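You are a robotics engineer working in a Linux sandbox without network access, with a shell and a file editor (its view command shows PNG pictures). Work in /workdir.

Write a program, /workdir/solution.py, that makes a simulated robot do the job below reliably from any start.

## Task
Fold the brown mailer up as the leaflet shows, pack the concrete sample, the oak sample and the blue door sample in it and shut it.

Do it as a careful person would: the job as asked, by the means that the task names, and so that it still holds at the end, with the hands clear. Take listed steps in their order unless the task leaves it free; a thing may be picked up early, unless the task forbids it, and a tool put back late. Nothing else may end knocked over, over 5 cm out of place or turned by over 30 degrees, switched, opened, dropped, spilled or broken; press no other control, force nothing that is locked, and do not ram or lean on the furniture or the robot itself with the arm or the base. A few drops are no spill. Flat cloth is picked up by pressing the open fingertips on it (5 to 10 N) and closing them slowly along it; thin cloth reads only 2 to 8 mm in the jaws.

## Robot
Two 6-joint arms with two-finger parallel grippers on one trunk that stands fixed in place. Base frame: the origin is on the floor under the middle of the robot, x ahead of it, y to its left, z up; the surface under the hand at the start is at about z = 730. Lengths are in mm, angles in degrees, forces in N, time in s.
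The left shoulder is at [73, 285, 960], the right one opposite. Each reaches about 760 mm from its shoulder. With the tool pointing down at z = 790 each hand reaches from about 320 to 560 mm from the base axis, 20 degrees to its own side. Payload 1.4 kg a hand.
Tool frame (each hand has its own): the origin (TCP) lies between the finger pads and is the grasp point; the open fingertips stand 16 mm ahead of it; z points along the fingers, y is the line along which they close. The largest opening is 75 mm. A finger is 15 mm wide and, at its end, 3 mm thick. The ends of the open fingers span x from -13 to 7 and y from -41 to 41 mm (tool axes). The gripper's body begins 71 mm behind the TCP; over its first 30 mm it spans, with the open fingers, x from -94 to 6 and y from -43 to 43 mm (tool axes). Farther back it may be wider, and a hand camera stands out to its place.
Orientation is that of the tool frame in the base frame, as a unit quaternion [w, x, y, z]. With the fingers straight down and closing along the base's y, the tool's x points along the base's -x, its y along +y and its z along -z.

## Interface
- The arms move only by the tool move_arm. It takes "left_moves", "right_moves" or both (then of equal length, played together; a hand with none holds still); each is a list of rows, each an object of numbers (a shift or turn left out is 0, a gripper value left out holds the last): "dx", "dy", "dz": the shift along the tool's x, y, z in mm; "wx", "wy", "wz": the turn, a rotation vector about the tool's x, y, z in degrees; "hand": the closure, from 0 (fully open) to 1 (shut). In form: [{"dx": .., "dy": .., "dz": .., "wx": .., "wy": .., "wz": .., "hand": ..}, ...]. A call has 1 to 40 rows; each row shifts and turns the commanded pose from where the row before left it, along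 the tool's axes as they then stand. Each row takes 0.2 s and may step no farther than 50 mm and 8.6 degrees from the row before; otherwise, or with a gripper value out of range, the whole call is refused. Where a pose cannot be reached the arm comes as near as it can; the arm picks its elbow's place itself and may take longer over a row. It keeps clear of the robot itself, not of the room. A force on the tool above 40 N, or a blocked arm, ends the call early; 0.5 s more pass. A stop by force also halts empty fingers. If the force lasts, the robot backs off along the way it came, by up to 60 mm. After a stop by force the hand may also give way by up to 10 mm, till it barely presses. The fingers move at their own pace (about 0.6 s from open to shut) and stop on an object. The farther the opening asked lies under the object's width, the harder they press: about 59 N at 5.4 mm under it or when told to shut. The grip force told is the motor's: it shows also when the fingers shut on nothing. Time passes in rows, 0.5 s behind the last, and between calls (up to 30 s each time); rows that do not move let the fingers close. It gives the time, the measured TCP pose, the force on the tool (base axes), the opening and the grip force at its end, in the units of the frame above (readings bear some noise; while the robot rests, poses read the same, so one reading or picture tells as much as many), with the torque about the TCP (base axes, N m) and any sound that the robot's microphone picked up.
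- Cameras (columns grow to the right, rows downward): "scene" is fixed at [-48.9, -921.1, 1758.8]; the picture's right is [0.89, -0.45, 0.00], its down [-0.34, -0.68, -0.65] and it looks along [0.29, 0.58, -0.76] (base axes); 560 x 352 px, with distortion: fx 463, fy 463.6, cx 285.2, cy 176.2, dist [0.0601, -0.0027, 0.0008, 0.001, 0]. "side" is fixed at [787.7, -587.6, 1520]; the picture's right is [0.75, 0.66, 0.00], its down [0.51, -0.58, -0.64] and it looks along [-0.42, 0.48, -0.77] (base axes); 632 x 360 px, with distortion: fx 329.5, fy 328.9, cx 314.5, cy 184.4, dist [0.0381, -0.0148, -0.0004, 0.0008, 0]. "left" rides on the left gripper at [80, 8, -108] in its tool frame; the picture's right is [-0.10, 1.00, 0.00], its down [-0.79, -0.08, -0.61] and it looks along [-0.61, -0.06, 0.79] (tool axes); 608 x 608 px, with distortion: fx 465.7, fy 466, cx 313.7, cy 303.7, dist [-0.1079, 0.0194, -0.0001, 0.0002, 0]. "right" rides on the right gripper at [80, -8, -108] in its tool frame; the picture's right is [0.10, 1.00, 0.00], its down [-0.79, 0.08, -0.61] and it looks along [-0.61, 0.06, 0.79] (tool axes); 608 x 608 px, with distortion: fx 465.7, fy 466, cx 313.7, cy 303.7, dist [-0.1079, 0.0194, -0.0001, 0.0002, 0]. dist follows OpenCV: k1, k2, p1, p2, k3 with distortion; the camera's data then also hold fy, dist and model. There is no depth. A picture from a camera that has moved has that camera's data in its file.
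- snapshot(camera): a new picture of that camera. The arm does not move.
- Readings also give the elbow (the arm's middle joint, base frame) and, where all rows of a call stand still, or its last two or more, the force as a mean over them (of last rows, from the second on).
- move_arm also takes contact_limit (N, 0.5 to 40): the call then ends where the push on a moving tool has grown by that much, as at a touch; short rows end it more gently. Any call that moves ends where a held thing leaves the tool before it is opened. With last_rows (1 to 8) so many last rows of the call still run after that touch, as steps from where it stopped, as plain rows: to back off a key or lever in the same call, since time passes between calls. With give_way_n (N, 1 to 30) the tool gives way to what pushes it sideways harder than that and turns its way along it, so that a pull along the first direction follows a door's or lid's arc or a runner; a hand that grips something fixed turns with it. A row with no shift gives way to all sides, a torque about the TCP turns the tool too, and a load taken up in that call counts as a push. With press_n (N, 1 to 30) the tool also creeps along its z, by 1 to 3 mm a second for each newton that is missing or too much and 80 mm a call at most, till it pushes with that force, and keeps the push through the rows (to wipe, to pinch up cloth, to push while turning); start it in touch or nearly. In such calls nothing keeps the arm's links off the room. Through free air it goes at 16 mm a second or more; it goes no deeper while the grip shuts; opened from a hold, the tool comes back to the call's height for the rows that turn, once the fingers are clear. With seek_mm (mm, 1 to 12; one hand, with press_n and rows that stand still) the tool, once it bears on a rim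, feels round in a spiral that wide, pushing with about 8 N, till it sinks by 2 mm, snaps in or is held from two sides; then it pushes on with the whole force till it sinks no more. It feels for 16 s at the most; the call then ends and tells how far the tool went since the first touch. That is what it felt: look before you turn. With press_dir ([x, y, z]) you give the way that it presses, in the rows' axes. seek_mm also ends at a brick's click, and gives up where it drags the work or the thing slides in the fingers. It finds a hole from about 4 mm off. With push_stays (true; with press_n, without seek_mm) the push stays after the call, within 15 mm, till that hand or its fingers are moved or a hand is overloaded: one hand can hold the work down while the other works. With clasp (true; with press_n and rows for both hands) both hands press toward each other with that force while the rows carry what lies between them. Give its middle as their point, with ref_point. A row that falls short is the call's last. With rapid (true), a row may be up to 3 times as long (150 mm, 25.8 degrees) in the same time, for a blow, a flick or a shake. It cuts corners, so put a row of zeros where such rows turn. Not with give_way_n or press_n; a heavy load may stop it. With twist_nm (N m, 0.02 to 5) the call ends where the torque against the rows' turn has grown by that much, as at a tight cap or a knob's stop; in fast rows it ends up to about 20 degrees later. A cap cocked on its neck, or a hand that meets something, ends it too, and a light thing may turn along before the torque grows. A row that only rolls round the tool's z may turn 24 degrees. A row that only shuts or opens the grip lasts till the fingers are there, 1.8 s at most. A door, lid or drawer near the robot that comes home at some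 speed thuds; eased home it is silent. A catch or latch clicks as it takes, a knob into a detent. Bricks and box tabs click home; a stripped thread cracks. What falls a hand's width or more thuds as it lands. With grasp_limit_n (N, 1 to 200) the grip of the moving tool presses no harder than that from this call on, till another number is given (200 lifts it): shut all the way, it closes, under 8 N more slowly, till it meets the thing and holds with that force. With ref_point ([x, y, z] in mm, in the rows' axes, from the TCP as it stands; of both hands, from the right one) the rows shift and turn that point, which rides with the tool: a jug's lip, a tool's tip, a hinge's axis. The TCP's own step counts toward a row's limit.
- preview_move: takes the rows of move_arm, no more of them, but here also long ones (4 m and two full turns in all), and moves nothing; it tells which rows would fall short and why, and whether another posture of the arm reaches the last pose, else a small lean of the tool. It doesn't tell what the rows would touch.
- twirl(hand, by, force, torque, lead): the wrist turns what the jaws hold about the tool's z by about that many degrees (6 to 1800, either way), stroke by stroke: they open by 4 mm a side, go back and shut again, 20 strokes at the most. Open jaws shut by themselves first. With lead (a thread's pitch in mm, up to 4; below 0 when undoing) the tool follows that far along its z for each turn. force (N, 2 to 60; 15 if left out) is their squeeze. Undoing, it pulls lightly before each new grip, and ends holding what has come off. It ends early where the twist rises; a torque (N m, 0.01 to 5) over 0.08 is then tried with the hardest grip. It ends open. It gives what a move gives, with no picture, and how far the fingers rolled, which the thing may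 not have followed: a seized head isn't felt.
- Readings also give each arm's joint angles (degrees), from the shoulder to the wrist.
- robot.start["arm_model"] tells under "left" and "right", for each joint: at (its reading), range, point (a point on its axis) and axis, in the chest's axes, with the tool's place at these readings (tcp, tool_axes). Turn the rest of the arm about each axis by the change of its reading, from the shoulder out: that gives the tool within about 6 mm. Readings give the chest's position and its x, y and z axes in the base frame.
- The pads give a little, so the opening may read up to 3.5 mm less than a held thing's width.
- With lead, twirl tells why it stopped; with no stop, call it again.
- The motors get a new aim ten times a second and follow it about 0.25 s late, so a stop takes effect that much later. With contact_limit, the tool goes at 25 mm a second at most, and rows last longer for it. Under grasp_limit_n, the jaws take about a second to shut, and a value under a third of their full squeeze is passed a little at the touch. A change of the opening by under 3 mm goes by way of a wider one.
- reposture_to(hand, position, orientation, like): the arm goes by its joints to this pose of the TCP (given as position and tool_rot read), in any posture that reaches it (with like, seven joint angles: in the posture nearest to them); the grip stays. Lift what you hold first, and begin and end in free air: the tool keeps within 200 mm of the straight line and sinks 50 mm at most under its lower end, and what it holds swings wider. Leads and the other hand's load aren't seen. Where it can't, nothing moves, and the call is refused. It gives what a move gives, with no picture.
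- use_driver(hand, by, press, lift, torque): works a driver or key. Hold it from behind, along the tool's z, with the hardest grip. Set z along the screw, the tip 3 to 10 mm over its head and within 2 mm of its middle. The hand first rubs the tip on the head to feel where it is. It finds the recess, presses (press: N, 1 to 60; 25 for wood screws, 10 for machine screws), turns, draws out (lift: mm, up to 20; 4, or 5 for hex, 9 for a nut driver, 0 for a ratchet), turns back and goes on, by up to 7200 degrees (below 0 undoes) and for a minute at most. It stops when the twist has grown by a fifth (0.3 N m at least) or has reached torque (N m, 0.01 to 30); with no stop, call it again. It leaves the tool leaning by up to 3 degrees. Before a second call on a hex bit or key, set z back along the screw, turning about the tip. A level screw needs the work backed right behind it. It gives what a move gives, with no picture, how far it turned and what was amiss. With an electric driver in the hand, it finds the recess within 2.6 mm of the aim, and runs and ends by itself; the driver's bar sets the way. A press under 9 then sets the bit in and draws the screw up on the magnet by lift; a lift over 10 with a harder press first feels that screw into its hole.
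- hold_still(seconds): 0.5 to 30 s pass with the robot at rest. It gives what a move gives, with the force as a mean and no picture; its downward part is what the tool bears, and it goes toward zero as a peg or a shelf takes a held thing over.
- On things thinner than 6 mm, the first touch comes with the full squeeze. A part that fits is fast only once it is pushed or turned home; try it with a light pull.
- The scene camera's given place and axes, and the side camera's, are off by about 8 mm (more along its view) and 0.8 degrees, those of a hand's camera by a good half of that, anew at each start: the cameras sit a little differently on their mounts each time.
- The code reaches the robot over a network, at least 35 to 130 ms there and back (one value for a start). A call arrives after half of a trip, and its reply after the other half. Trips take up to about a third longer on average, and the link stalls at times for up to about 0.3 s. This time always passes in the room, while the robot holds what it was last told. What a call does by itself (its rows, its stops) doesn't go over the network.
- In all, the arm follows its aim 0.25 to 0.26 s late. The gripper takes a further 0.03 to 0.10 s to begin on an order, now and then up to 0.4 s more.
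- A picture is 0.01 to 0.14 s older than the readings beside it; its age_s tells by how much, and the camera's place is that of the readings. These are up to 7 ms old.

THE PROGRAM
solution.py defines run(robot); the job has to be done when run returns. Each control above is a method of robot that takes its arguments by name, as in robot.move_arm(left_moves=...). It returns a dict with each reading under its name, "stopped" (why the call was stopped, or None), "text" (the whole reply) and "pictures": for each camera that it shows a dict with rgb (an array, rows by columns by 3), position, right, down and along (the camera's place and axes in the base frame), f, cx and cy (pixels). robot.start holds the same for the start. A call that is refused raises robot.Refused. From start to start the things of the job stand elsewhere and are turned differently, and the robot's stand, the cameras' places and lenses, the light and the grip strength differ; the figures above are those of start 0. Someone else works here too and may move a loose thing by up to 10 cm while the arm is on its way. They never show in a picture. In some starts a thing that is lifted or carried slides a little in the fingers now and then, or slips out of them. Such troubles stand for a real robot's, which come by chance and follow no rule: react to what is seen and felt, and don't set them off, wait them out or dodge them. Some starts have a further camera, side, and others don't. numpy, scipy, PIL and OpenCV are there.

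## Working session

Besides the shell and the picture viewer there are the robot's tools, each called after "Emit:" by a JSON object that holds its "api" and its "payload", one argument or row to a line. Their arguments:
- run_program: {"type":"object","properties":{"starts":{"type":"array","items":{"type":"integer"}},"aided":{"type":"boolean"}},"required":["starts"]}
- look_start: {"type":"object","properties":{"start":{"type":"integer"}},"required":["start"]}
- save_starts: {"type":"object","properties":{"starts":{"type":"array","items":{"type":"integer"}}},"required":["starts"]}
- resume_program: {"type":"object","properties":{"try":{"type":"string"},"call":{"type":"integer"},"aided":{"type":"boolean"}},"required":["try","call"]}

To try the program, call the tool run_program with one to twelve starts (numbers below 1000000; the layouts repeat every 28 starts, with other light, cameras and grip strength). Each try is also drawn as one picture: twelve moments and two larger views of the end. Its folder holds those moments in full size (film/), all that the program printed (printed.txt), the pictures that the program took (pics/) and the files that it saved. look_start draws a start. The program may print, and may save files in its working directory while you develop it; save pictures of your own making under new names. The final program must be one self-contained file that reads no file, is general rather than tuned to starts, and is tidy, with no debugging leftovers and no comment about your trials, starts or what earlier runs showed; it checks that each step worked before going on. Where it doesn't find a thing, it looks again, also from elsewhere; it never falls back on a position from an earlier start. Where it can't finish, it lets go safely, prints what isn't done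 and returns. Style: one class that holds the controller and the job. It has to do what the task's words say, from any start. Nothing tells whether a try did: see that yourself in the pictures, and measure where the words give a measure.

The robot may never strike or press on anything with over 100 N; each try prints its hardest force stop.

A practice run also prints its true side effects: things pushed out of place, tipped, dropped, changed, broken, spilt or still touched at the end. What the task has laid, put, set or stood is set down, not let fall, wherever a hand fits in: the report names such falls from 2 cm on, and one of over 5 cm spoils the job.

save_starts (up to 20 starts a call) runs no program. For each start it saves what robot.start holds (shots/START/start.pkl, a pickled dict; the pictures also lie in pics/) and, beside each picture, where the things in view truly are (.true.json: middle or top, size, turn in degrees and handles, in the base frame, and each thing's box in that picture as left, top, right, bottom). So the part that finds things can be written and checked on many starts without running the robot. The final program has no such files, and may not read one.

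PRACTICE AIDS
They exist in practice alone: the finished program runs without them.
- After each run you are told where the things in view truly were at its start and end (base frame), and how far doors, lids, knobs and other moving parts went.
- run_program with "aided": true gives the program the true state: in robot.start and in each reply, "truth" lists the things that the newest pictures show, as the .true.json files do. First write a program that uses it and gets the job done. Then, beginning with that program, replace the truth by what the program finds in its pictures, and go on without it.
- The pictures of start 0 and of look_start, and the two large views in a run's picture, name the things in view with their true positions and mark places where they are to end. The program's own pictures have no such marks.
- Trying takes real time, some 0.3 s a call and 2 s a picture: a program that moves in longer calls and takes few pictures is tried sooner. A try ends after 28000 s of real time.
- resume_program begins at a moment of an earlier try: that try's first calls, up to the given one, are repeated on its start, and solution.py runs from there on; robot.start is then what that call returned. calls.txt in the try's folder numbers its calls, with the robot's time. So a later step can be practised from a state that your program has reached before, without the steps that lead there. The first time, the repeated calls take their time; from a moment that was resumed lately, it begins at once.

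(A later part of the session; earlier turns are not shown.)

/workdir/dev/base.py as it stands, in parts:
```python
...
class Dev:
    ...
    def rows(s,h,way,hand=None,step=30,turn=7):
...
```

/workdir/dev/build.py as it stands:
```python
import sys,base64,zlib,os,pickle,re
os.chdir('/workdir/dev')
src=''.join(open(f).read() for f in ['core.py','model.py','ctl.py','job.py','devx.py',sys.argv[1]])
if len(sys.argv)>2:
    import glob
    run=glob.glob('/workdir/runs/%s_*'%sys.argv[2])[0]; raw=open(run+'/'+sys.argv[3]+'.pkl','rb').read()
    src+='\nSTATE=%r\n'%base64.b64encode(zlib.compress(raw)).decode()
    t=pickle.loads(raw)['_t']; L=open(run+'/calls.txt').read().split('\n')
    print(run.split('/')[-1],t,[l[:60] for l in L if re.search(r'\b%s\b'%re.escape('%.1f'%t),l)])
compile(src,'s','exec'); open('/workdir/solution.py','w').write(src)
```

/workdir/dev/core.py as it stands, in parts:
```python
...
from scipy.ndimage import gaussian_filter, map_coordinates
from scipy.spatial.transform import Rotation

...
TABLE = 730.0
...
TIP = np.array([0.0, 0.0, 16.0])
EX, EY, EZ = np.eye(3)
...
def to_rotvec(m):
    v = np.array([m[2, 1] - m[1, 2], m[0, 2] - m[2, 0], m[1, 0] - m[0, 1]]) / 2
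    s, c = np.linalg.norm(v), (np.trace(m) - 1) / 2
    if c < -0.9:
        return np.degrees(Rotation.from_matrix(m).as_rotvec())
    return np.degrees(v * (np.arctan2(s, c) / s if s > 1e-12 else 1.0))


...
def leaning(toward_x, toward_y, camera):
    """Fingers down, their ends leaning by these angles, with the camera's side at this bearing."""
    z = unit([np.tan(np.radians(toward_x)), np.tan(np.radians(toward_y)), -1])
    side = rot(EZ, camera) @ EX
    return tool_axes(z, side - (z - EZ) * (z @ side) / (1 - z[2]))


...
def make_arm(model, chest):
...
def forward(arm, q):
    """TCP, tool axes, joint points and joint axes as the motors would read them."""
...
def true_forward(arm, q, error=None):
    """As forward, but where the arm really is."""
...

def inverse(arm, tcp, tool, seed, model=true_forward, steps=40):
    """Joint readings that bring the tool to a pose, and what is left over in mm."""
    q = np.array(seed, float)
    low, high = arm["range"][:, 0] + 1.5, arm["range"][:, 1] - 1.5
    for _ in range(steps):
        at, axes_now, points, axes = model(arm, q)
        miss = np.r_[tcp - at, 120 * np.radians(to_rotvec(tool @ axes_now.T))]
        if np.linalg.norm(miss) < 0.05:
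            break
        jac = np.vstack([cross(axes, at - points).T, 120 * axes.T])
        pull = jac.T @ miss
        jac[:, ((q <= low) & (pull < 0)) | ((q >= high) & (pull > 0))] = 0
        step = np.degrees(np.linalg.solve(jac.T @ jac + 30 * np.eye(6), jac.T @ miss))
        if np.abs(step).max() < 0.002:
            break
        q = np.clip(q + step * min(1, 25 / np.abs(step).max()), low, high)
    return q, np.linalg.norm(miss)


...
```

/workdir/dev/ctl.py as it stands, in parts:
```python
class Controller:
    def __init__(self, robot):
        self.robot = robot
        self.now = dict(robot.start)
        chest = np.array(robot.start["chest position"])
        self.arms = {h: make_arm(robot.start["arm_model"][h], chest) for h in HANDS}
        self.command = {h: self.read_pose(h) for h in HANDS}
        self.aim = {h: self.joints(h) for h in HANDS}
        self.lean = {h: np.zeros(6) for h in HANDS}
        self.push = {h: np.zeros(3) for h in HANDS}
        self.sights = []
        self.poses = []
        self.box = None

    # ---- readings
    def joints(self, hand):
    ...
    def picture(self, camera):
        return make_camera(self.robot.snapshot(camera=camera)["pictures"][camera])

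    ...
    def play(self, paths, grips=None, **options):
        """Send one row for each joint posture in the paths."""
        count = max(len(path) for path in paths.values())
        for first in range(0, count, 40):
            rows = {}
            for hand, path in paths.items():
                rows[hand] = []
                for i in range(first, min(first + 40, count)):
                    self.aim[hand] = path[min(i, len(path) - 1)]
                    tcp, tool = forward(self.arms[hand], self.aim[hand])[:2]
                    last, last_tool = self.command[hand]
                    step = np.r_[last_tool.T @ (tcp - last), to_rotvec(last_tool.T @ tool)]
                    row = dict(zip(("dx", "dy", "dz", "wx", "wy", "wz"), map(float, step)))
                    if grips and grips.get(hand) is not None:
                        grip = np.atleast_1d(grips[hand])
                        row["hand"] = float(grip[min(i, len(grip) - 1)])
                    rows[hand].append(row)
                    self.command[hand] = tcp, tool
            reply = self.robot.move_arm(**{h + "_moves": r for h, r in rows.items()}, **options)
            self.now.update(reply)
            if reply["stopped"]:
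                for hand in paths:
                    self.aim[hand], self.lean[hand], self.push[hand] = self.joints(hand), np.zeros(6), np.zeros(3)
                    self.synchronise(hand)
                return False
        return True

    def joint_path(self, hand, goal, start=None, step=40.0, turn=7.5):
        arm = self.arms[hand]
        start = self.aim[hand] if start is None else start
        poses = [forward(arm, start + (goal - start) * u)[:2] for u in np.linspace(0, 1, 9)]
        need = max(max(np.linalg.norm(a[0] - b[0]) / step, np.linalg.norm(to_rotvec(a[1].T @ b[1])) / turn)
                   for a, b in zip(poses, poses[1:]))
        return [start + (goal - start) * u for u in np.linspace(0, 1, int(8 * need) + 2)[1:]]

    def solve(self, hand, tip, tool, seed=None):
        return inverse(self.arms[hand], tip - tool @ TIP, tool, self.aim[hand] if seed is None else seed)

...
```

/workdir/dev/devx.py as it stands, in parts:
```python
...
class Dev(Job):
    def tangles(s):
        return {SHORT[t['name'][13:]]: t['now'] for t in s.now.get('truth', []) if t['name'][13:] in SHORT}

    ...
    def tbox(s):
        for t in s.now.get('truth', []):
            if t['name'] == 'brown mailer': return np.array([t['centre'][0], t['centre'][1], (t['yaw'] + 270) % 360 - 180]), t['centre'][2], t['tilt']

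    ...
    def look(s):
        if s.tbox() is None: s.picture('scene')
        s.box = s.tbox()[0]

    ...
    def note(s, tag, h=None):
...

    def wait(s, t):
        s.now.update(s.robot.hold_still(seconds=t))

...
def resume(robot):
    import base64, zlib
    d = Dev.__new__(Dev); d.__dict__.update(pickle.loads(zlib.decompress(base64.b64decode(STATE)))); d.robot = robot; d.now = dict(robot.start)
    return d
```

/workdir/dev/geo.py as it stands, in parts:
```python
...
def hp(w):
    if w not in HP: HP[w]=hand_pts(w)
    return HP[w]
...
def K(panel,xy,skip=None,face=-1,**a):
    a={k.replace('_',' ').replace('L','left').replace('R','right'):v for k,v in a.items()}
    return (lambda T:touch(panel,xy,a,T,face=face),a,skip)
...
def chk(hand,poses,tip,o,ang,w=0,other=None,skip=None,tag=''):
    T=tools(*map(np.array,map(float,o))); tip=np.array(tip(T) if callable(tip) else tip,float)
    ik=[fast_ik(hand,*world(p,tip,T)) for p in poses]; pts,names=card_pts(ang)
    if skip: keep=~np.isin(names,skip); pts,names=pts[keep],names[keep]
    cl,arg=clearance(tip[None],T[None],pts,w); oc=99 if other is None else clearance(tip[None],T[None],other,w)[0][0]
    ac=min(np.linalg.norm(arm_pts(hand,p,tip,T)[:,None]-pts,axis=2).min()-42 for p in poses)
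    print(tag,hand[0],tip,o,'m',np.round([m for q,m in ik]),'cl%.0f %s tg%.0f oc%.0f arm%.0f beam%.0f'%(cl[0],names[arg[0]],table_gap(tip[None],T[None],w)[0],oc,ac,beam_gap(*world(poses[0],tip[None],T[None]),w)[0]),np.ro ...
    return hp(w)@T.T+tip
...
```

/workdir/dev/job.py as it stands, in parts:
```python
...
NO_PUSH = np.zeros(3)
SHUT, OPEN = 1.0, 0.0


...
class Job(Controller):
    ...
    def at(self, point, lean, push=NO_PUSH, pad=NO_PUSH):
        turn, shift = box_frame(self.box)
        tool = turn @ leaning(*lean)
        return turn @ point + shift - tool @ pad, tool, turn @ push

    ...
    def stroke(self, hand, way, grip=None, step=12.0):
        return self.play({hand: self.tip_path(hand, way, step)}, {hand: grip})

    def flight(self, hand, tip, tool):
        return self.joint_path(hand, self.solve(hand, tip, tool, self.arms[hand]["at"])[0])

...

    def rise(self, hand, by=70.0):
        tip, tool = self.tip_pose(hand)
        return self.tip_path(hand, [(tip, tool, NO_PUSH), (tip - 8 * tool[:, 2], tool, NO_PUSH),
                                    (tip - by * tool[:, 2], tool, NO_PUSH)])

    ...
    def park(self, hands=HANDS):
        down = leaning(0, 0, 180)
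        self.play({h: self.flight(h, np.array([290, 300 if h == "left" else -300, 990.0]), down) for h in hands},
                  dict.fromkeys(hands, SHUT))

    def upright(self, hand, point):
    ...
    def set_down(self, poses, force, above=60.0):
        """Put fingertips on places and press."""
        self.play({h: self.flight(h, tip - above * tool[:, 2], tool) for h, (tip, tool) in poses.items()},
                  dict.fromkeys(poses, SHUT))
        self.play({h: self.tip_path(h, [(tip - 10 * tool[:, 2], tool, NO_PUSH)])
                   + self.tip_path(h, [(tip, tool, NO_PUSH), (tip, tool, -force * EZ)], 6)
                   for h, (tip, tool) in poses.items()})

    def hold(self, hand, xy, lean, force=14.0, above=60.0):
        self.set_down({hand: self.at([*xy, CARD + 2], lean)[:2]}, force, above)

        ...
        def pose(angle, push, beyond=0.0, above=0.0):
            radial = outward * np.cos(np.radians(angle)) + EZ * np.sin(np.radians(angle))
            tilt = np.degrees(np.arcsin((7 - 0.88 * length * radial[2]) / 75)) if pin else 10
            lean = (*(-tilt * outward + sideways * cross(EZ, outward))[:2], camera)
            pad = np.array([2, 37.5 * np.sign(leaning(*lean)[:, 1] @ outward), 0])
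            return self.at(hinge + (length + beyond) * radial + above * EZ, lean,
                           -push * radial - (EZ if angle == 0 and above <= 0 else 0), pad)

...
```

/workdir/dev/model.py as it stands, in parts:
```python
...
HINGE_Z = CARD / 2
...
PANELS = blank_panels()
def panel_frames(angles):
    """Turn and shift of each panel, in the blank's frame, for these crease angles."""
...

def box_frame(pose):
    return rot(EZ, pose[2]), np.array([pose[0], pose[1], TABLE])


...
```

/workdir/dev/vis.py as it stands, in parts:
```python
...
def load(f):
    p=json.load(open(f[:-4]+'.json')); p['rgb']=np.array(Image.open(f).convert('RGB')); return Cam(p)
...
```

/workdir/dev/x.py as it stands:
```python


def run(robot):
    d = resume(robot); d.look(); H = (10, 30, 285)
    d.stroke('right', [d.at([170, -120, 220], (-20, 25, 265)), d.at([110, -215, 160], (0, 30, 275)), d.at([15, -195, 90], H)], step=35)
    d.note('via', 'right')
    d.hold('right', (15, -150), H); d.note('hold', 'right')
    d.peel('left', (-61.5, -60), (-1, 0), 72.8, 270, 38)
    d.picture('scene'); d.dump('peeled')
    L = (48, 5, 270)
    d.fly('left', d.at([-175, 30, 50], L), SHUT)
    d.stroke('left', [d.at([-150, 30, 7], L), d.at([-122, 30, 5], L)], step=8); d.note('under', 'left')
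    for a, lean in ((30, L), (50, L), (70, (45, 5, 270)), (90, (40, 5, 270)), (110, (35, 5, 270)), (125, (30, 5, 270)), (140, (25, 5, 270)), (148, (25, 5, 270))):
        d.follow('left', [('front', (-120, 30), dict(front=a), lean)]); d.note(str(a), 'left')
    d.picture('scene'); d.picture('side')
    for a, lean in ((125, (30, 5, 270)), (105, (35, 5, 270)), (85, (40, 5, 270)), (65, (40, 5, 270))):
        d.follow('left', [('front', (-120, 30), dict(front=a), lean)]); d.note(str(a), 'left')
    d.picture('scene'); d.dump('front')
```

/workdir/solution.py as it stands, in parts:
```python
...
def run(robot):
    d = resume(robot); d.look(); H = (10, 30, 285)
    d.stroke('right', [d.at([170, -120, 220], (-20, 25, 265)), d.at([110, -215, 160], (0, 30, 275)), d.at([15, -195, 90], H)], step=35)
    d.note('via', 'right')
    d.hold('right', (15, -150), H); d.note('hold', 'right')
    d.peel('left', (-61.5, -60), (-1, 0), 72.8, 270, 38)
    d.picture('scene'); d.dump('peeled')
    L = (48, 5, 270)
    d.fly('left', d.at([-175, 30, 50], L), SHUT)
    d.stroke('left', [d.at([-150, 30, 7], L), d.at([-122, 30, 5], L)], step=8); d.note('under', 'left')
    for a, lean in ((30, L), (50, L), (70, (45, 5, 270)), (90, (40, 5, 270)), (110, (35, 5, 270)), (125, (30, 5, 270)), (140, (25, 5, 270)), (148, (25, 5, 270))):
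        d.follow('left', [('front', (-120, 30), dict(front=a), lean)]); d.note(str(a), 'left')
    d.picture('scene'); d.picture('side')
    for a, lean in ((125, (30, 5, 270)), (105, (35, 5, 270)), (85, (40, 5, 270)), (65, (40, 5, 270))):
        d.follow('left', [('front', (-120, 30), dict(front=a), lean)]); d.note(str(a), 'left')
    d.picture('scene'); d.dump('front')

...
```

```bash
cd /workdir/dev; cat > c.py <<'E'
from geo import *
P=[(425,-128,-91)]; B=dict(back=81,lid=20,tuck=17)
for H in ((10,20,285),(10,15,300),(10,10,300),(10,20,320)):
  for t in ([15,-185,130],[15,-170,60]): chk('right',P,t,H,B)
  h=chk('right',P,[15,-150,3],H,dict(front=139,**B),skip=['right outer','right top'])
  f,an,_=K('front',(-120,30),front=140,**B); chk('left',P,f,(25,5,270),an,other=h)
E
python c.py
```

```text
 r [  15. -185.  130.] (10, 20, 285) m [42.] cl20 tuck tg152 oc99 arm109 beam2 [ 52.   1. 128.  46.  68.  37.]
 r [  15. -170.   60.] (10, 20, 285) m [40.] cl7 right wing tg82 oc99 arm77 beam-33 [ 49.  12. 135.  27.  69.  34.]
 r [  15. -150.    3.] (10, 20, 285) m [40.] cl-5 right front ear tg25 oc99 arm45 beam4 [ 46.  25. 135.  13.  69.  31.]
 l [-18.4  30.   41.1] (25, 5, 270) m [14.] cl9 front tg62 oc27 arm79 beam195 [-38.  70.  44.  47.  73. -40.]
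 r [  15. -185.  130.] (10, 15, 300) m [39.] cl25 tuck tg153 oc99 arm103 beam17 [ 51.   5. 124.  49.  72.  22.]
 r [  15. -170.   60.] (10, 15, 300) m [45.] cl9 right wing tg83 oc99 arm72 beam-12 [ 49.  16. 130.  32.  72.  19.]
 r [  15. -150.    3.] (10, 15, 300) m [45.] cl-8 right front ear tg26 oc99 arm54 beam8 [ 46.  29. 130.  19.  72.  16.]
 l [-18.4  30.   41.1] (25, 5, 270) m [14.] cl9 front tg62 oc19 arm79 beam195 [-38.  70.  44.  47.  73. -40.]
 r [  15. -185.  130.] (10, 10, 300) m [36.] cl22 tuck tg154 oc99 arm92 beam26 [ 49.   8. 121.  52.  76.  20.]
 r [  15. -170.   60.] (10, 10, 300) m [49.] cl5 right wing tg84 oc99 arm59 beam-1 [ 47.  19. 126.  36.  76.  18.]
 r [  15. -150.    3.] (10, 10, 300) m [49.] cl-13 right front ear tg27 oc99 arm45 beam19 [ 44.  31. 126.  24.  76.  15.]
 l [-18.4  30.   41.1] (25, 5, 270) m [14.] cl9 front tg62 oc19 arm79 beam195 [-38.  70.  44.  47.  73. -40.]
 r [  15. -185.  130.] (10, 20, 320) m [42.] cl46 right wing tg152 oc99 arm125 beam18 [ 57.   5. 127.  46.  68.   7.]
 r [  15. -170.   60.] (10, 20, 320) m [43.] cl13 right wing tg82 oc99 arm94 beam0 [ 54.  16. 132.  28.  68.   4.]
 r [  15. -150.    3.] (10, 20, 320) m [42.] cl-10 right front ear tg25 oc99 arm67 beam20 [ 51.  29. 133.  14.  69.   1.]
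 l [-18.4  30.   41.1] (25, 5, 270) m [14.] cl9 front tg62 oc19 arm79 beam195 [-38.  70.  44.  47.  73. -40.]
```

```bash
cd /workdir/dev; cat > c.py <<'E'
from geo import *
P=[(425,-128,-91)]; B=dict(back=81,lid=20,tuck=17)
for H,xy in (((10,28,330),(22,-150)),((10,25,340),(25,-155)),((5,28,330),(25,-150)),((10,28,345),(25,-150))):
  for t in ([xy[0],-190,130],[xy[0],-178,90],[xy[0],-168,50]): chk('right',P,t,H,B)
  h=chk('right',P,[*xy,3],H,dict(front=139,**B),skip=['right outer','right top'])
  f,an,_=K('front',(-120,30),front=140,**B); chk('left',P,f,(25,5,270),an,other=h)
E
python c.py
```

```text
 r [  22. -190.  130.] (10, 28, 330) m [42.] cl43 right wing tg150 oc99 arm149 beam3 [ 63.   1. 133.  42.  61.   3.]
 r [  22. -178.   90.] (10, 28, 330) m [38.] cl29 right wing tg110 oc99 arm119 beam-6 [ 61.   8. 137.  30.  61.   0.]
 r [  22. -168.   50.] (10, 28, 330) m [36.] cl16 right wing tg70 oc99 arm94 beam-1 [ 59.  16. 139.  18.  61.  -2.]
 r [  22. -150.    3.] (10, 28, 330) m [36.] cl-6 right front ear tg23 oc99 arm74 beam-1 [ 55.  28. 139.   5.  62.  -6.]
 l [-18.4  30.   41.1] (25, 5, 270) m [14.] cl9 front tg62 oc38 arm79 beam195 [-38.  70.  44.  47.  73. -40.]
 r [  25. -190.  130.] (10, 25, 340) m [43.] cl41 right wing tg151 oc99 arm147 beam4 [ 63.   2. 132.  43.  64.  -7.]
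 r [  25. -178.   90.] (10, 25, 340) m [39.] cl27 right wing tg111 oc99 arm118 beam7 [ 60.   8. 136.  32.  64. -10.]
 r [  25. -168.   50.] (10, 25, 340) m [37.] cl16 right wing tg71 oc99 arm93 beam5 [ 58.  17. 138.  20.  64. -12.]
 r [  25. -155.    3.] (10, 25, 340) m [36.] cl-1 right front ear tg24 oc99 arm76 beam1 [ 56.  28. 139.   7.  64. -15.]
 l [-18.4  30.   41.1] (25, 5, 270) m [14.] cl9 front tg62 oc49 arm79 beam195 [-38.  70.  44.  47.  73. -40.]
 r [  25. -190.  130.] (5, 28, 330) m [38.] cl42 right wing tg150 oc99 arm146 beam2 [ 62.  -5. 137.  38.  63.   0.]
 r [  25. -178.   90.] (5, 28, 330) m [33.] cl24 right wing tg110 oc99 arm112 beam-6 [ 59.   2. 142.  25.  64.  -3.]
 r [  25. -168.   50.] (5, 28, 330) m [31.] cl9 right wing tg70 oc99 arm85 beam-1 [ 57.  11. 144.  13.  64.  -5.]
 r [  25. -150.    3.] (5, 28, 330) m [31.] cl-1 right front ear tg23 oc99 arm61 beam4 [ 54.  24. 144.  -2.  65.  -8.]
 l [-18.4  30.   41.1] (25, 5, 270) m [14.] cl9 front tg62 oc39 arm79 beam195 [-38.  70.  44.  47.  73. -40.]
 r [  25. -190.  130.] (10, 28, 345) m [41.] cl41 right wing tg151 oc99 arm152 beam-2 [ 65.   1. 134.  42.  61. -10.]
 r [  25. -178.   90.] (10, 28, 345) m [37.] cl30 right wing tg111 oc99 arm122 beam6 [ 63.   8. 138.  29.  61. -13.]
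 r [  25. -168.   50.] (10, 28, 345) m [35.] cl21 right wing tg71 oc99 arm98 beam-2 [ 61.  17. 140.  18.  61. -15.]
 r [  25. -150.    3.] (10, 28, 345) m [35.] cl-3 right front ear tg24 oc99 arm80 beam-8 [ 57.  28. 140.   4.  62. -19.]
 l [-18.4  30.   41.1] (25, 5, 270) m [14.] cl9 front tg62 oc55 arm79 beam195 [-38.  70.  44.  47.  73. -40.]
```

```bash
cd /workdir/dev; sed -i 's/H = (10, 30, 285)/H = (8, 25, 338)/; s/d.at(\[110, -215, 160\], (0, 30, 275)), d.at(\[15, -195, 90\], H)/d.at([110, -205, 180], (0, 25, 310)), d.at([25, -188, 110], H)/; s/(15, -150), H/(25, -155), H/' x.py; python build.py x.py 018 up
```

```text
018_start17 186.2 ['108 186.2 s hold_still']
```

Emit:
{"api": "resume_program", "payload": {
  "try": "018_start17",
  "call": 108,
  "aided": true
}}

```text
start 17: the program ran to its end; ended at 225 s after 33 calls; force stops 0; side effects: none; picture: runs/020_start17/film.png
truly, at the start (base frame, mm): brown mailer middle [497.0, -192.0, 731.0], turned 170.0 degrees; concrete sample middle [383.0, 34.0, 738.0], turned -111.0 degrees; brown mailer inside top [496.0, -196.0, 733.0], turned 170.0 degrees; oak sample middle [540.0, 173.0, 738.0], turned -31.0 degrees; blue door sample middle [514.0, 70.0, 738.0], turned 167.0 degrees; soap pump middle [390.0, 425.0, 778.0], turned -90.0 degrees; swivel spout middle [509.0, 387.0, 842.0], turned 50.0 degrees; soap pump flange middle [320.0, 425.0, 760.0], turned -90.0 degrees; spout bush middle [300.0, 325.0, 747.0], turned -90.0 degrees; spout trim ring middle [370.0, 325.0, 736.0], turned -90.0 degrees; soap nozzle middle [461.0, 311.0, 742.0], turned 80.0 degrees; brown mailer right inner wall middle [281.0, -154.0, 731.0], turned to 0.0 degrees (shut 90.0, open 0.0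); brown mailer right wall top middle [320.0, -161.0, 731.0], turned to 0.0 degrees (shut 90.0, open 0.0); brown mailer right outer wall middle [359.0, -168.0, 731.0], turned to 0.0 degrees (shut 90.0, open 0.0); brown mailer right front ear middle [388.0, -75.0, 731.0], turned to -0.0 degrees (shut 90.0, open 0.0); brown mailer right back ear middle [355.0, -265.0, 731.0], turned to 0.0 degrees (shut 90.0, open 0.0)
truly, at the end (base frame, mm): brown mailer middle [426.0, -143.0, 731.0], turned -179.0 degrees; concrete sample middle [371.0, 193.0, 738.0], turned -98.0 degrees; brown mailer inside top [426.0, -147.0, 733.0], turned -179.0 degrees; oak sample middle [554.0, 219.0, 738.0], turned -45.0 degrees; blue door sample middle [476.0, 188.0, 738.0], turned 168.0 degrees; brown mailer front wall middle [424.0, -45.0, 732.0], turned to 0.6 degrees (shut 90.0, open 0.0); brown mailer right lid wing middle [308.0, -211.0, 863.0], turned to 0.2 degrees (shut 90.0, open 0.0); brown mailer left front ear middle [552.0, -44.0, 732.0], turned to 0.2 degrees (shut 90.0, open 0.0); brown mailer left outer wall middle [566.0, -140.0, 732.0], turned to 0.2 degrees (shut 90.0, open 0.0); brown mailer right front ear middle [297.0, -49.0, 732.0], turned to 0.3 degrees (shut 90.0, open 0.0); brown mailer right back ear middle [300.0, -214.0, 766.0], turned to -1.4 degrees (shut 90.0, open 0.0); brown mailer back wall middle [428.0, -211.0, 768.0], turned to 79.7 degrees (shut 90.0, open 0.0); brown mailer lid middle [428.0, -208.0, 863.0], turned to 19.0 degrees (shut 90.0, open 0.0); brown mailer left wall top middle [606.0, -139.0, 732.0], turned to -0.1 degrees (shut 90.0, open 0.0); brown mailer tuck flap middle [427.0, -185.0, 951.0], turned to 17.4 degrees (shut 90.0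, open 0.0); brown mailer left back ear middle [555.0, -209.0, 766.0], turned to -1.4 degrees (shut 90.0, open 0.0)
truly, parts that move: brown mailer right inner wall turns from 90 (shut) to 0 (open) degrees: 0 at the start, 0 to 0 on the way, 0 at the end; brown mailer right wall top turns from 90 (shut) to 0 (open) degrees: 0 at the start, 0 to 0.1 on the way, 0.1 at the end; brown mailer right outer wall turns from 90 (shut) to 0 (open) degrees: 0 at the start, 0 to 0 on the way, 0 at the end; brown mailer right front ear turns from 90 (shut) to 0 (open) degrees: -0 at the start, -0 to 0.3 on the way, 0.3 at the end; brown mailer right back ear turns from 90 (shut) to 0 (open) degrees: 0 at the start, -1.4 to 0 on the way, -1.4 at the end; brown mailer tuck flap turns from 90 (shut) to 0 (open) degrees: 17.4 at the start, 17.4 to 17.4 on the way, 17.4 at the end; brown mailer lid turns from 90 (shut) to 0 (open) degrees: 19.4 at the start, 19 to 19.4 on the way, 19 at the end; brown mailer right lid wing turns from 90 (shut) to 0 (open) degrees: 0.2 at the start, 0.2 to 0.2 on the way, 0.2 at the end
via t189 r(127 -182 189) e(102 6 79) F(-1 1 1) lid=19 
hold t191 r(125 -182 187) e(100 -27 182) F(1 0 0)  
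in t197 l(-47 -48 26) e(50 10 18) F(2 3 -1) box(15 1 2) tilt0 back=80 
arc 7 t198 l(-48 -49 32) e(48 9 14) F(1 1 -0) box(15 1 2) tilt0  
arc 15 t199 l(-48 -50 39) e(47 8 12) F(1 2 -0) box(15 1 2) tilt0  
arc 22 t200 l(-49 -49 45) e(43 9 9) F(-2 -4 1) box(15 1 2) tilt0  
arc 30 t201 l(-50 -50 50) e(38 8 5) F(-1 -0 0) box(15 1 2) tilt0  
arc 38 t202 l(-49 -50 55) e(33 8 2) F(-0 -2 0) box(15 1 2) tilt0  
back 28 t203 l(-56 -50 48) e(32 8 5) F(-2 -5 0) box(15 1 2) tilt0  
back 19 t204 l(-66 -52 38) e(27 6 6) F(1 2 -0) box(15 1 2) tilt0  
back 19 t206 l(-95 -56 32) e(1 2 -1) F(-1 -2 -0) box(15 1 2) tilt0  
off t207 l(-112 -55 78) e(0 3 -1) F(-0 -0 -2) box(15 1 2) tilt0  
DUMP peeled t207 box(15 1 2) tilt0 tuck=17 lid=19 back=80 
under t212 l(-122 33 6) e(0 3 1) F(0 0 0) box(15 1 2) tilt0  
30 t213 l(-115 33 25) e(0 3 -1) F(0 2 -2) box(15 1 2) tilt0  
50 t214 l(-103 32 43) e(-1 2 -1) F(2 4 -2) box(15 1 2) tilt0  
70 t215 l(-85 32 54) e(0 2 -1) F(-1 -1 -1) box(15 1 2) tilt0  
90 t216 l(-65 32 61) e(0 2 1) F(-2 -4 0) box(15 1 2) tilt0  
110 t217 l(-44 33 60) e(1 3 2) F(-0 1 0) box(15 1 2) tilt0  
125 t218 l(-31 33 53) e(-1 3 2) F(-2 -3 0) box(15 1 2) tilt0  
140 t219 l(-19 32 41) e(-1 2 0) F(3 5 -1) box(15 1 2) tilt0 tuck=0 
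148 t220 l(-13 33 36) e(-0 3 1) F(-4 -5 1) box(15 1 2) tilt0  
125 t221 l(-32 34 51) e(-1 4 -0) F(3 6 -0) box(15 1 2) tilt0  
105 t222 l(-51 34 57) e(-1 4 -2) F(2 5 -0) box(15 1 2) tilt0  
85 t223 l(-71 33 57) e(-1 3 -2) F(2 4 -1) box(15 1 2) tilt0  
65 t224 l(-90 33 53) e(-0 3 -0) F(1 3 -1) box(15 1 2) tilt0 tuck=17 
DUMP front t224 box(15 1 2) tilt0 back=80 lid=19 tuck=17
```

View /workdir/runs/020_start17/film.png

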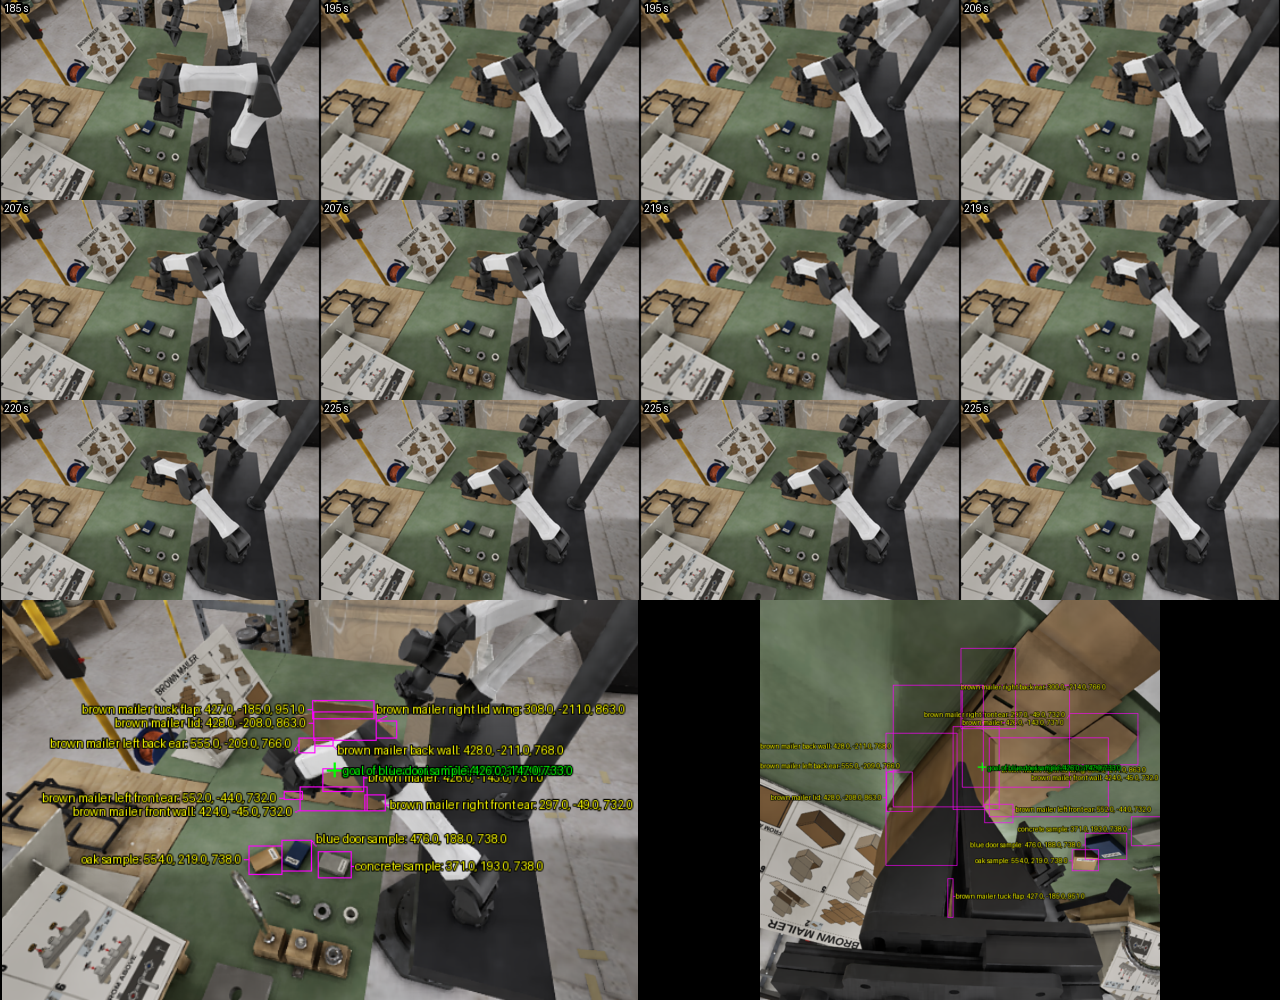

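```bash
cd /workdir/runs/020_start17; tail -36 calls.txt | cut -c1-200; head -5 printed.txt
```

```text
106 185.0 s snapshot
107 185.1 s snapshot
108 185.9 s hold_still
109 189.1 s move_arm
110 189.9 s move_arm
111 190.7 s move_arm
112 193.8 s move_arm
113 194.8 s move_arm
114 196.8 s move_arm
115 197.8 s move_arm
116 198.9 s move_arm
117 199.9 s move_arm
118 200.9 s move_arm
119 201.9 s move_arm
120 203.2 s move_arm
121 204.5 s move_arm
122 205.7 s move_arm
123 207.2 s move_arm
124 207.2 s snapshot
125 209.1 s move_arm
126 211.9 s move_arm
127 212.9 s move_arm
128 214.1 s move_arm
129 215.1 s move_arm
130 216.1 s move_arm
131 217.1 s move_arm
132 218.1 s move_arm
133 219.2 s move_arm
134 220.1 s move_arm
135 220.2 s snapshot
136 220.3 s snapshot
137 221.3 s move_arm
138 222.4 s move_arm
139 223.4 s move_arm
140 224.5 s move_arm
141 224.7 s snapshot
via t189 r(127 -182 189) e(102 6 79) F(-1 1 1) lid=19 
hold t191 r(125 -182 187) e(100 -27 182) F(1 0 0)  
in t197 l(-47 -48 26) e(50 10 18) F(2 3 -1) box(15 1 2) tilt0 back=80 
arc 7 t198 l(-48 -49 32) e(48 9 14) F(1 1 -0) box(15 1 2) tilt0  
arc 15 t199 l(-48 -50 39) e(47 8 12) F(1 2 -0) box(15 1 2) tilt0  
```

```bash
cd /workdir/dev; python - <<'E'
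s=open('devx.py').read()
s=s.replace("    def wait(s, t):","""    def preview(s, hand, poses):
        last, last_tool = s.command[hand]; rows = []
        for tip, tool, _ in poses:
            q, m = s.solve(hand, tip, tool); tcp, tool = forward(s.arms[hand], q)[:2]
            rows.append(dict(zip(("dx", "dy", "dz", "wx", "wy", "wz"), map(float, np.r_[last_tool.T @ (tcp - last), to_rotvec(last_tool.T @ tool)]))))
            last, last_tool = tcp, tool; print('  q', q, round(m, 1))
        print(s.robot.preview_move(**{hand + '_moves': rows})['text'][:700])

    def wait(s, t):""")
open('devx.py','w').write(s)
E
cp x.py x_front.py
cat > x.py <<'E'


def run(robot):
    d = resume(robot); d.look(); H = (8, 25, 338)
    d.preview('right', [d.at([170, -120, 220], (-20, 25, 265)), d.at([110, -205, 180], (0, 25, 310)), d.at([25, -188, 110], H), d.at([25, -155, 5], H)])
    d.stroke('right', [d.at([170, -120, 220], (-20, 25, 265)), d.at([110, -205, 180], (0, 25, 310)), d.at([25, -188, 110], H)], step=35)
    d.note('via', 'right'); print(d.now['text'])
E
python build.py x.py 018 up
```

```text
018_start17 186.2 ['108 186.2 s hold_still']
```

Emit:
{"api": "resume_program", "payload": {
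  "try": "018_start17",
  "call": 108,
  "aided": true
}}

```text
start 17: the program ran to its end; ended at 189 s after 2 calls; force stops 0; side effects: none; picture: runs/021_start17/film.png
truly, at the start (base frame, mm): brown mailer middle [497.0, -192.0, 731.0], turned 170.0 degrees; concrete sample middle [383.0, 34.0, 738.0], turned -111.0 degrees; brown mailer inside top [496.0, -196.0, 733.0], turned 170.0 degrees; oak sample middle [540.0, 173.0, 738.0], turned -31.0 degrees; blue door sample middle [514.0, 70.0, 738.0], turned 167.0 degrees; soap pump middle [390.0, 425.0, 778.0], turned -90.0 degrees; swivel spout middle [509.0, 387.0, 842.0], turned 50.0 degrees; soap pump flange middle [320.0, 425.0, 760.0], turned -90.0 degrees; spout bush middle [300.0, 325.0, 747.0], turned -90.0 degrees; spout trim ring middle [370.0, 325.0, 736.0], turned -90.0 degrees; soap nozzle middle [461.0, 311.0, 742.0], turned 80.0 degrees; brown mailer right inner wall middle [281.0, -154.0, 731.0], turned to 0.0 degrees (shut 90.0, open 0.0); brown mailer right wall top middle [320.0, -161.0, 731.0], turned to 0.0 degrees (shut 90.0, open 0.0); brown mailer right outer wall middle [359.0, -168.0, 731.0], turned to 0.0 degrees (shut 90.0, open 0.0); brown mailer right front ear middle [388.0, -75.0, 731.0], turned to -0.0 degrees (shut 90.0, open 0.0); brown mailer right back ear middle [355.0, -265.0, 731.0], turned to 0.0 degrees (shut 90.0, open 0.0)
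truly, at the end (base frame, mm): brown mailer middle [425.0, -128.0, 731.0], turned 179.0 degrees; concrete sample middle [371.0, 193.0, 738.0], turned -98.0 degrees; oak sample middle [554.0, 219.0, 738.0], turned -45.0 degrees; blue door sample middle [476.0, 188.0, 738.0], turned 168.0 degrees; brown mailer right lid wing middle [304.0, -186.0, 863.0], turned to 0.2 degrees (shut 90.0, open 0.0); brown mailer right back ear middle [296.0, -192.0, 766.0], turned to -1.4 degrees (shut 90.0, open 0.0); brown mailer tuck flap middle [424.0, -163.0, 950.0], turned to 17.4 degrees (shut 90.0, open 0.0); brown mailer lid middle [423.0, -189.0, 863.0], turned to 19.4 degrees (shut 90.0, open 0.0); brown mailer right wall top middle [245.0, -124.0, 732.0], turned to 0.1 degrees (shut 90.0, open 0.0); brown mailer right inner wall middle [206.0, -123.0, 732.0], turned to 0.0 degrees (shut 90.0, open 0.0); brown mailer right outer wall middle [285.0, -124.0, 732.0], turned to 0.0 degrees (shut 90.0, open 0.0); spout bush middle [300.0, 325.0, 747.0], turned -90.0 degrees; brown mailer back wall middle [423.0, -195.0, 768.0], turned to 81.3 degrees (shut 90.0, open 0.0); swivel spout middle [509.0, 387.0, 842.0], turned 50.0 degrees; soap pump middle [390.0, 425.0, 778.0], turned -90.0 degrees; soap pump flange middle [320.0, 425.0, 760.0], turned -90.0 degrees
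truly, parts that move: brown mailer right inner wall turns from 90 (shut) to 0 (open) degrees: 0 at the start, 0 to 0 on the way, 0 at the end; brown mailer right wall top turns from 90 (shut) to 0 (open) degrees: 0 at the start, 0 to 0.1 on the way, 0.1 at the end; brown mailer right outer wall turns from 90 (shut) to 0 (open) degrees: 0 at the start, 0 to 0 on the way, 0 at the end; brown mailer right front ear turns from 90 (shut) to 0 (open) degrees: -0 at the start, -0 to -0 on the way, -0 at the end; brown mailer right back ear turns from 90 (shut) to 0 (open) degrees: 0 at the start, -1.4 to 0 on the way, -1.4 at the end; brown mailer tuck flap turns from 90 (shut) to 0 (open) degrees: 17.4 at the start, 17.4 to 17.4 on the way, 17.4 at the end; brown mailer lid turns from 90 (shut) to 0 (open) degrees: 19.4 at the start, 19.4 to 19.4 on the way, 19.4 at the end; brown mailer right lid wing turns from 90 (shut) to 0 (open) degrees: 0.2 at the start, 0.2 to 0.2 on the way, 0.2 at the end
  q [-14.4 -15.5 124.4  53.7  67.   -2.4] 0.0
  q [ 38.8 -31.2 141.1  53.6 106.   -1.1] 0.0
  q [ 59.8   4.7 134.3  38.2 115.3  -6.7] 0.0
  q [ 53.8  27.7 138.    8.7 114.6 -13.2] 0.0
right hand would fall short: row 2, 3, 4 (row 2: the arm would meet the robot's body; short by 25.0 mm and 12.0 degrees; another posture of the arm reaches the last pose)
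via t189 r(126 -183 189) e(101 5 79) F(-1 1 1) lid=19 
time: 189.2
left_position: [292.4, 298.6, 1000.6]
left_tool_rot: [0.003, 0.007, 1.0, 0.001]
left_contact_force: [0.9, 0.6, 0.4]
left_ft_torque: [0.0, 0.01, 0.03]
left_grip_width: 0.0
left_grasp_force: 44.2
left_joint angles: [0.5, 0.8, 0.0, 99.1, 79.9, 90.1, -0.4]
left_elbow: [82.8, 301.5, 1222.3]
right_position: [233.4, -252.8, 930.4]
right_tool_rot: [0.181, -0.226, 0.957, -0.015]
right_contact_force: [1.1, 0.5, 0.7]
right_ft_torque: [0.05, -0.03, 0.04]
right_grip_width: 0.1
right_grasp_force: 43.6
right_joint angles: [20.8, -31.0, 0.0, 138.5, 52.0, 94.3, -6.5]
right_elbow: [-45.7, -341.2, 1185.8]
right hand out of reach, approached as far as the arm can: row 12 (row 12: the arm would meet the robot's body; short by 13.0 mm and 7.0 degrees)
right joints allow a turn about the tool's z of: [0.0, -120.0]
chest position: [0.1, -0.0, 959.9]
chest axes: [[1.0, 0.0, 0.0], [0.0, 1.0, 0.0], [0.0, 0.0, 1.0]]
```

```bash
cd /workdir/dev; cat > c.py <<'E'
from geo import *
import pickle
st=pickle.load(open('/workdir/shots/17/start.pkl','rb')); arm=make_arm(st['arm_model']['right'],np.array(st['chest position']))
for q in ([20.8,-31,138.5,52,94.3,-6.5],[38.8,-31.2,141.1,53.6,106,-1.1],[59.8,4.7,134.3,38.2,115.3,-6.7],[53.8,27.7,138,8.7,114.6,-13.2]):
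    tcp,T,P,ax=forward(arm,np.array(q)); H=hp(0)@T.T+tcp+T@TIP; cam=tcp+T@[86,0,-115]
    seg=P[1]+(P[2]-P[1])*np.linspace(0,1,30)[:,None]
    print(tcp,cam,'cam-upper',np.linalg.norm(seg-cam,axis=1).min(),'hand-upper',np.linalg.norm(seg[:,None]-H,axis=2).min(),'cam-base',np.linalg.norm(cam[:2]-P[0][:2]))
print(P)
E
python c.py
```

```text
[ 233.3 -252.9  930.2] [ 121.1 -296.6 1008.4] cam-upper 60.76103280056189 hand-upper 41.55099376306976 cam-base 61.07530061154182
[ 212.6 -237.2  922.3] [ 104.9 -285.2 1004.3] cam-upper 46.85107015506868 hand-upper 27.663427267716727 cam-base 47.23729967838702
[ 233.6 -152.4  853.5] [ 153.4 -210.5  957.4] cam-upper 110.17361934307871 hand-upper 91.80696851538701 cam-base 129.30250505777607
[ 265.3 -152.3  746.9] [ 185.4 -210.7  850.9] cam-upper 173.54199484388232 hand-upper 155.02066007814264 cam-base 153.83588926984837
[[  60.1 -300.   919. ]
 [  71.9 -283.9  959.9]
 [ 144.3 -184.8 1193.6]
 [ 214.5  -89.   971.1]
 [ 242.   -51.5  901.3]
 [ 232.5  -89.4  865.5]]
```

```bash
cd /workdir/dev; python - <<'E'
s=open('model.py').read()
s=s.replace('''def box_frame(pose):''','''def panel_grid(outline, step=11.0):
    """Points on a panel's rim and within it."""
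    rim = [a + (b - a) * u for a, b in zip(outline, np.roll(outline, -1, 0))
           for u in np.linspace(0, 1, int(np.linalg.norm(b - a) / step) + 1, endpoint=False)]
    low, high = outline.min(0) + step, outline.max(0)
    within = [(x, y) for x in np.arange(low[0], high[0], step) for y in np.arange(low[1], high[1], step)
              if cv2.pointPolygonTest(outline.astype(np.float32), (x, y), True) > step / 2]
    return np.array([(x, y, HINGE_Z) for x, y in rim + within])


GRIDS = {name: panel_grid(panel["outline"]) for name, panel in PANELS.items()}


def card_points(pose, folds):
    turn, shift = box_frame(pose)
    return np.vstack([GRIDS[name] @ r.T + t for name, (r, t) in panel_frames(folds).items()]) @ turn.T + shift


def box_frame(pose):''')
open('model.py','w').write(s)
s=open('core.py').read()
s=s.replace('''def inverse(arm''','''# Balls that cover a hand: their middles in the tool's axes, from the shut fingertips, and their radii.
HAND_BALLS = np.array([[1, 0, -6, 6], [-7, 0, -22, 14], [-17, 0, -45, 23], [-55, 0, -70, 25],
                       [-18, 22, -93, 28], [-18, -22, -93, 28], [-70, 22, -93, 28], [-70, -22, -93, 28],
                       [-44, 0, -135, 33], [-44, 0, -182, 38], [15, 0, -132, 14], [45, 0, -132, 14],
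                       [86, 0, -131, 26]], float)


def arm_balls(arm, q):
    """Balls (x, y, z, radius) that cover the hand, the forearm and the upper arm."""
    tcp, tool, points, _ = true_forward(arm, q)
    steps = np.linspace(0, 1, 5)[:, None]
    fore = np.vstack([points[2] + (points[3] - points[2]) * steps, points[4]])
    upper = np.vstack([points[0], points[1] + (points[2] - points[1]) * steps[:4]])
    return (np.c_[(HAND_BALLS[:, :3] + TIP) @ tool.T + tcp, HAND_BALLS[:, 3]],
            np.c_[fore, np.full(len(fore), 42)], np.c_[upper, np.full(len(upper), 42)])


def gaps(balls, others):
    """How far each ball stays from the nearest of the others."""
    return (cdist(balls[:, :3], others[:, :3]) - others[:, 3]).min(1) - balls[:, 3]


def inverse(arm''').replace("from scipy.spatial.transform","from scipy.spatial.distance import cdist\nfrom scipy.spatial.transform")
open('core.py','w').write(s)
s=open('job.py').read()
a=s.index("    def flight("); b=s.index("    def rise(")
s=s[:a]+'''    def route(self, hand, goal):
        """Joint postures that lead to a posture, clear of the card, the robot and the room."""
        arm, start = self.arms[hand], self.aim[hand]
        card = card_points(self.box, self.folds)
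        card = np.c_[card, np.zeros(len(card))][card[:, 2] > TABLE + 6]
        other = np.vstack(arm_balls(self.arms[OTHER[hand]], self.aim[OTHER[hand]] - self.lean[OTHER[hand]])) + [0, 0, 0, 12]
        things = np.vstack([card, other])

        def room(q):
            fingers, fore, upper = arm_balls(arm, q)
            balls = np.vstack([fingers, fore])
            x, y, z, radius = balls.T
            return np.r_[gaps(balls, things), gaps(fingers, upper), z - radius - TABLE - 18,
                         np.maximum(x - 130, np.maximum(870 - z, z - 919)) - radius + 10,
                         np.maximum(z - 960, np.minimum(250 - y, 640 - x)) - radius]

        wanted = np.minimum(np.minimum(room(start), room(goal)) - 2, 20)

        def judge(vias):
            knots, crowding, length = [start, *vias, goal], 0.0, 0.0
            for a, b in zip(knots, knots[1:]):
                span = np.abs((b - a) * [1.5, 1.5, 1.3, 1, 0.7, 0.4]).max()
                length += np.linalg.norm(b - a)
                for u in np.linspace(1, 0, int(span / 5) + 1, endpoint=False):
                    crowding += np.maximum(wanted - room(a + (b - a) * u), 0).max() ** 2
            return crowding + 0.1 * length, crowding

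        def raised(q, by):
            tcp, tool = true_forward(arm, q)[:2]
            return inverse(arm, tcp + by * EZ, tool, q, steps=8)[0]

        cost, crowding, vias = *judge([]), []
        if crowding > 15:
            options = [[raised(start, a), raised(goal, b)] for a, b in ((60, 60), (160, 60), (60, 160), (200, 200))]
            cost, crowding, vias = min(((*judge(v), v) for v in options), key=lambda option: option[0])
        chance = np.random.default_rng(0)
        for k in range(250):
            if crowding <= 15:
                break
            shake = chance.normal(0, chance.choice([3, 8, 20]), (2, 6)) * (chance.random((2, 1)) < 0.7)
            trial = list(np.clip(vias + shake, arm["range"][:, 0] + 4, arm["range"][:, 1] - 4))
            verdict = judge(trial)
            if verdict[0] < cost:
                (cost, crowding), vias = verdict, trial
        if vias: print("route", hand, k, round(crowding))
        knots = [start, *vias, goal]
        return [q for a, b in zip(knots, knots[1:]) for q in self.joint_path(hand, b, a)]

    def fly(self, hand, pose, grip=None):
        goal, miss = self.solve(hand, *pose[:2], self.arms[hand]["at"])
        if miss > 3: print("MISS fly", hand, pose[0], miss, goal)
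        return self.play({hand: self.route(hand, goal)}, {hand: grip})

'''+s[b:]
s=s.replace('''        down = leaning(0, 0, 180)
        self.play({h: self.flight(h, np.array([290, 300 if h == "left" else -300, 990.0]), down) for h in hands},
                  dict.fromkeys(hands, SHUT))
''','''        for hand in hands:
            self.fly(hand, (np.array([300, 300 if hand == "left" else -330, 990.0]), leaning(0, 0, 180)), SHUT)
''')
s=s.replace('''        self.play({h: self.flight(h, tip - above * tool[:, 2], tool) for h, (tip, tool) in poses.items()},
                  dict.fromkeys(poses, SHUT))
''','''        for hand, (tip, tool) in poses.items():
            self.fly(hand, (tip - above * tool[:, 2], tool), SHUT)
''')
s=s.replace("SHUT, OPEN = 1.0, 0.0","SHUT, OPEN = 1.0, 0.0\nOTHER = {\"left\": \"right\", \"right\": \"left\"}")
open('job.py','w').write(s)
s=open('ctl.py').read()
s=s.replace("        self.box = None\n","        self.box = None\n        self.folds = {}\n")
s=s.replace('''            self.now.update(reply)
''','''            self.now.update(reply)
            if "out of reach" in reply["text"]: print("SHORT", [l for l in reply["text"].split("\\n") if "out of reach" in l])
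''')
open('ctl.py','w').write(s)
s=open('devx.py').read()
s=s.replace("        if s.tbox() is None: s.picture('scene')\n        s.box = s.tbox()[0]","        if s.tbox() is None or len(s.tangles()) < 10: s.picture('scene')\n        s.box = s.tbox()[0]; s.folds = {**getattr(s, 'folds', {}), **s.tangles()}")
open('devx.py','w').write(s)
s=open('x_front.py').read()
a=s.index("    d.stroke('right', [d.at([170"); b=s.index("    d.hold('right'")
s=s[:a]+"    d.stroke('right', [d.at([150, 0, 235], (-40, 12, 255))])\n"+s[b:]
open('x.py','w').write(s)
E
python build.py x.py 018 up
```

```text
018_start17 186.2 ['108 186.2 s hold_still']
```

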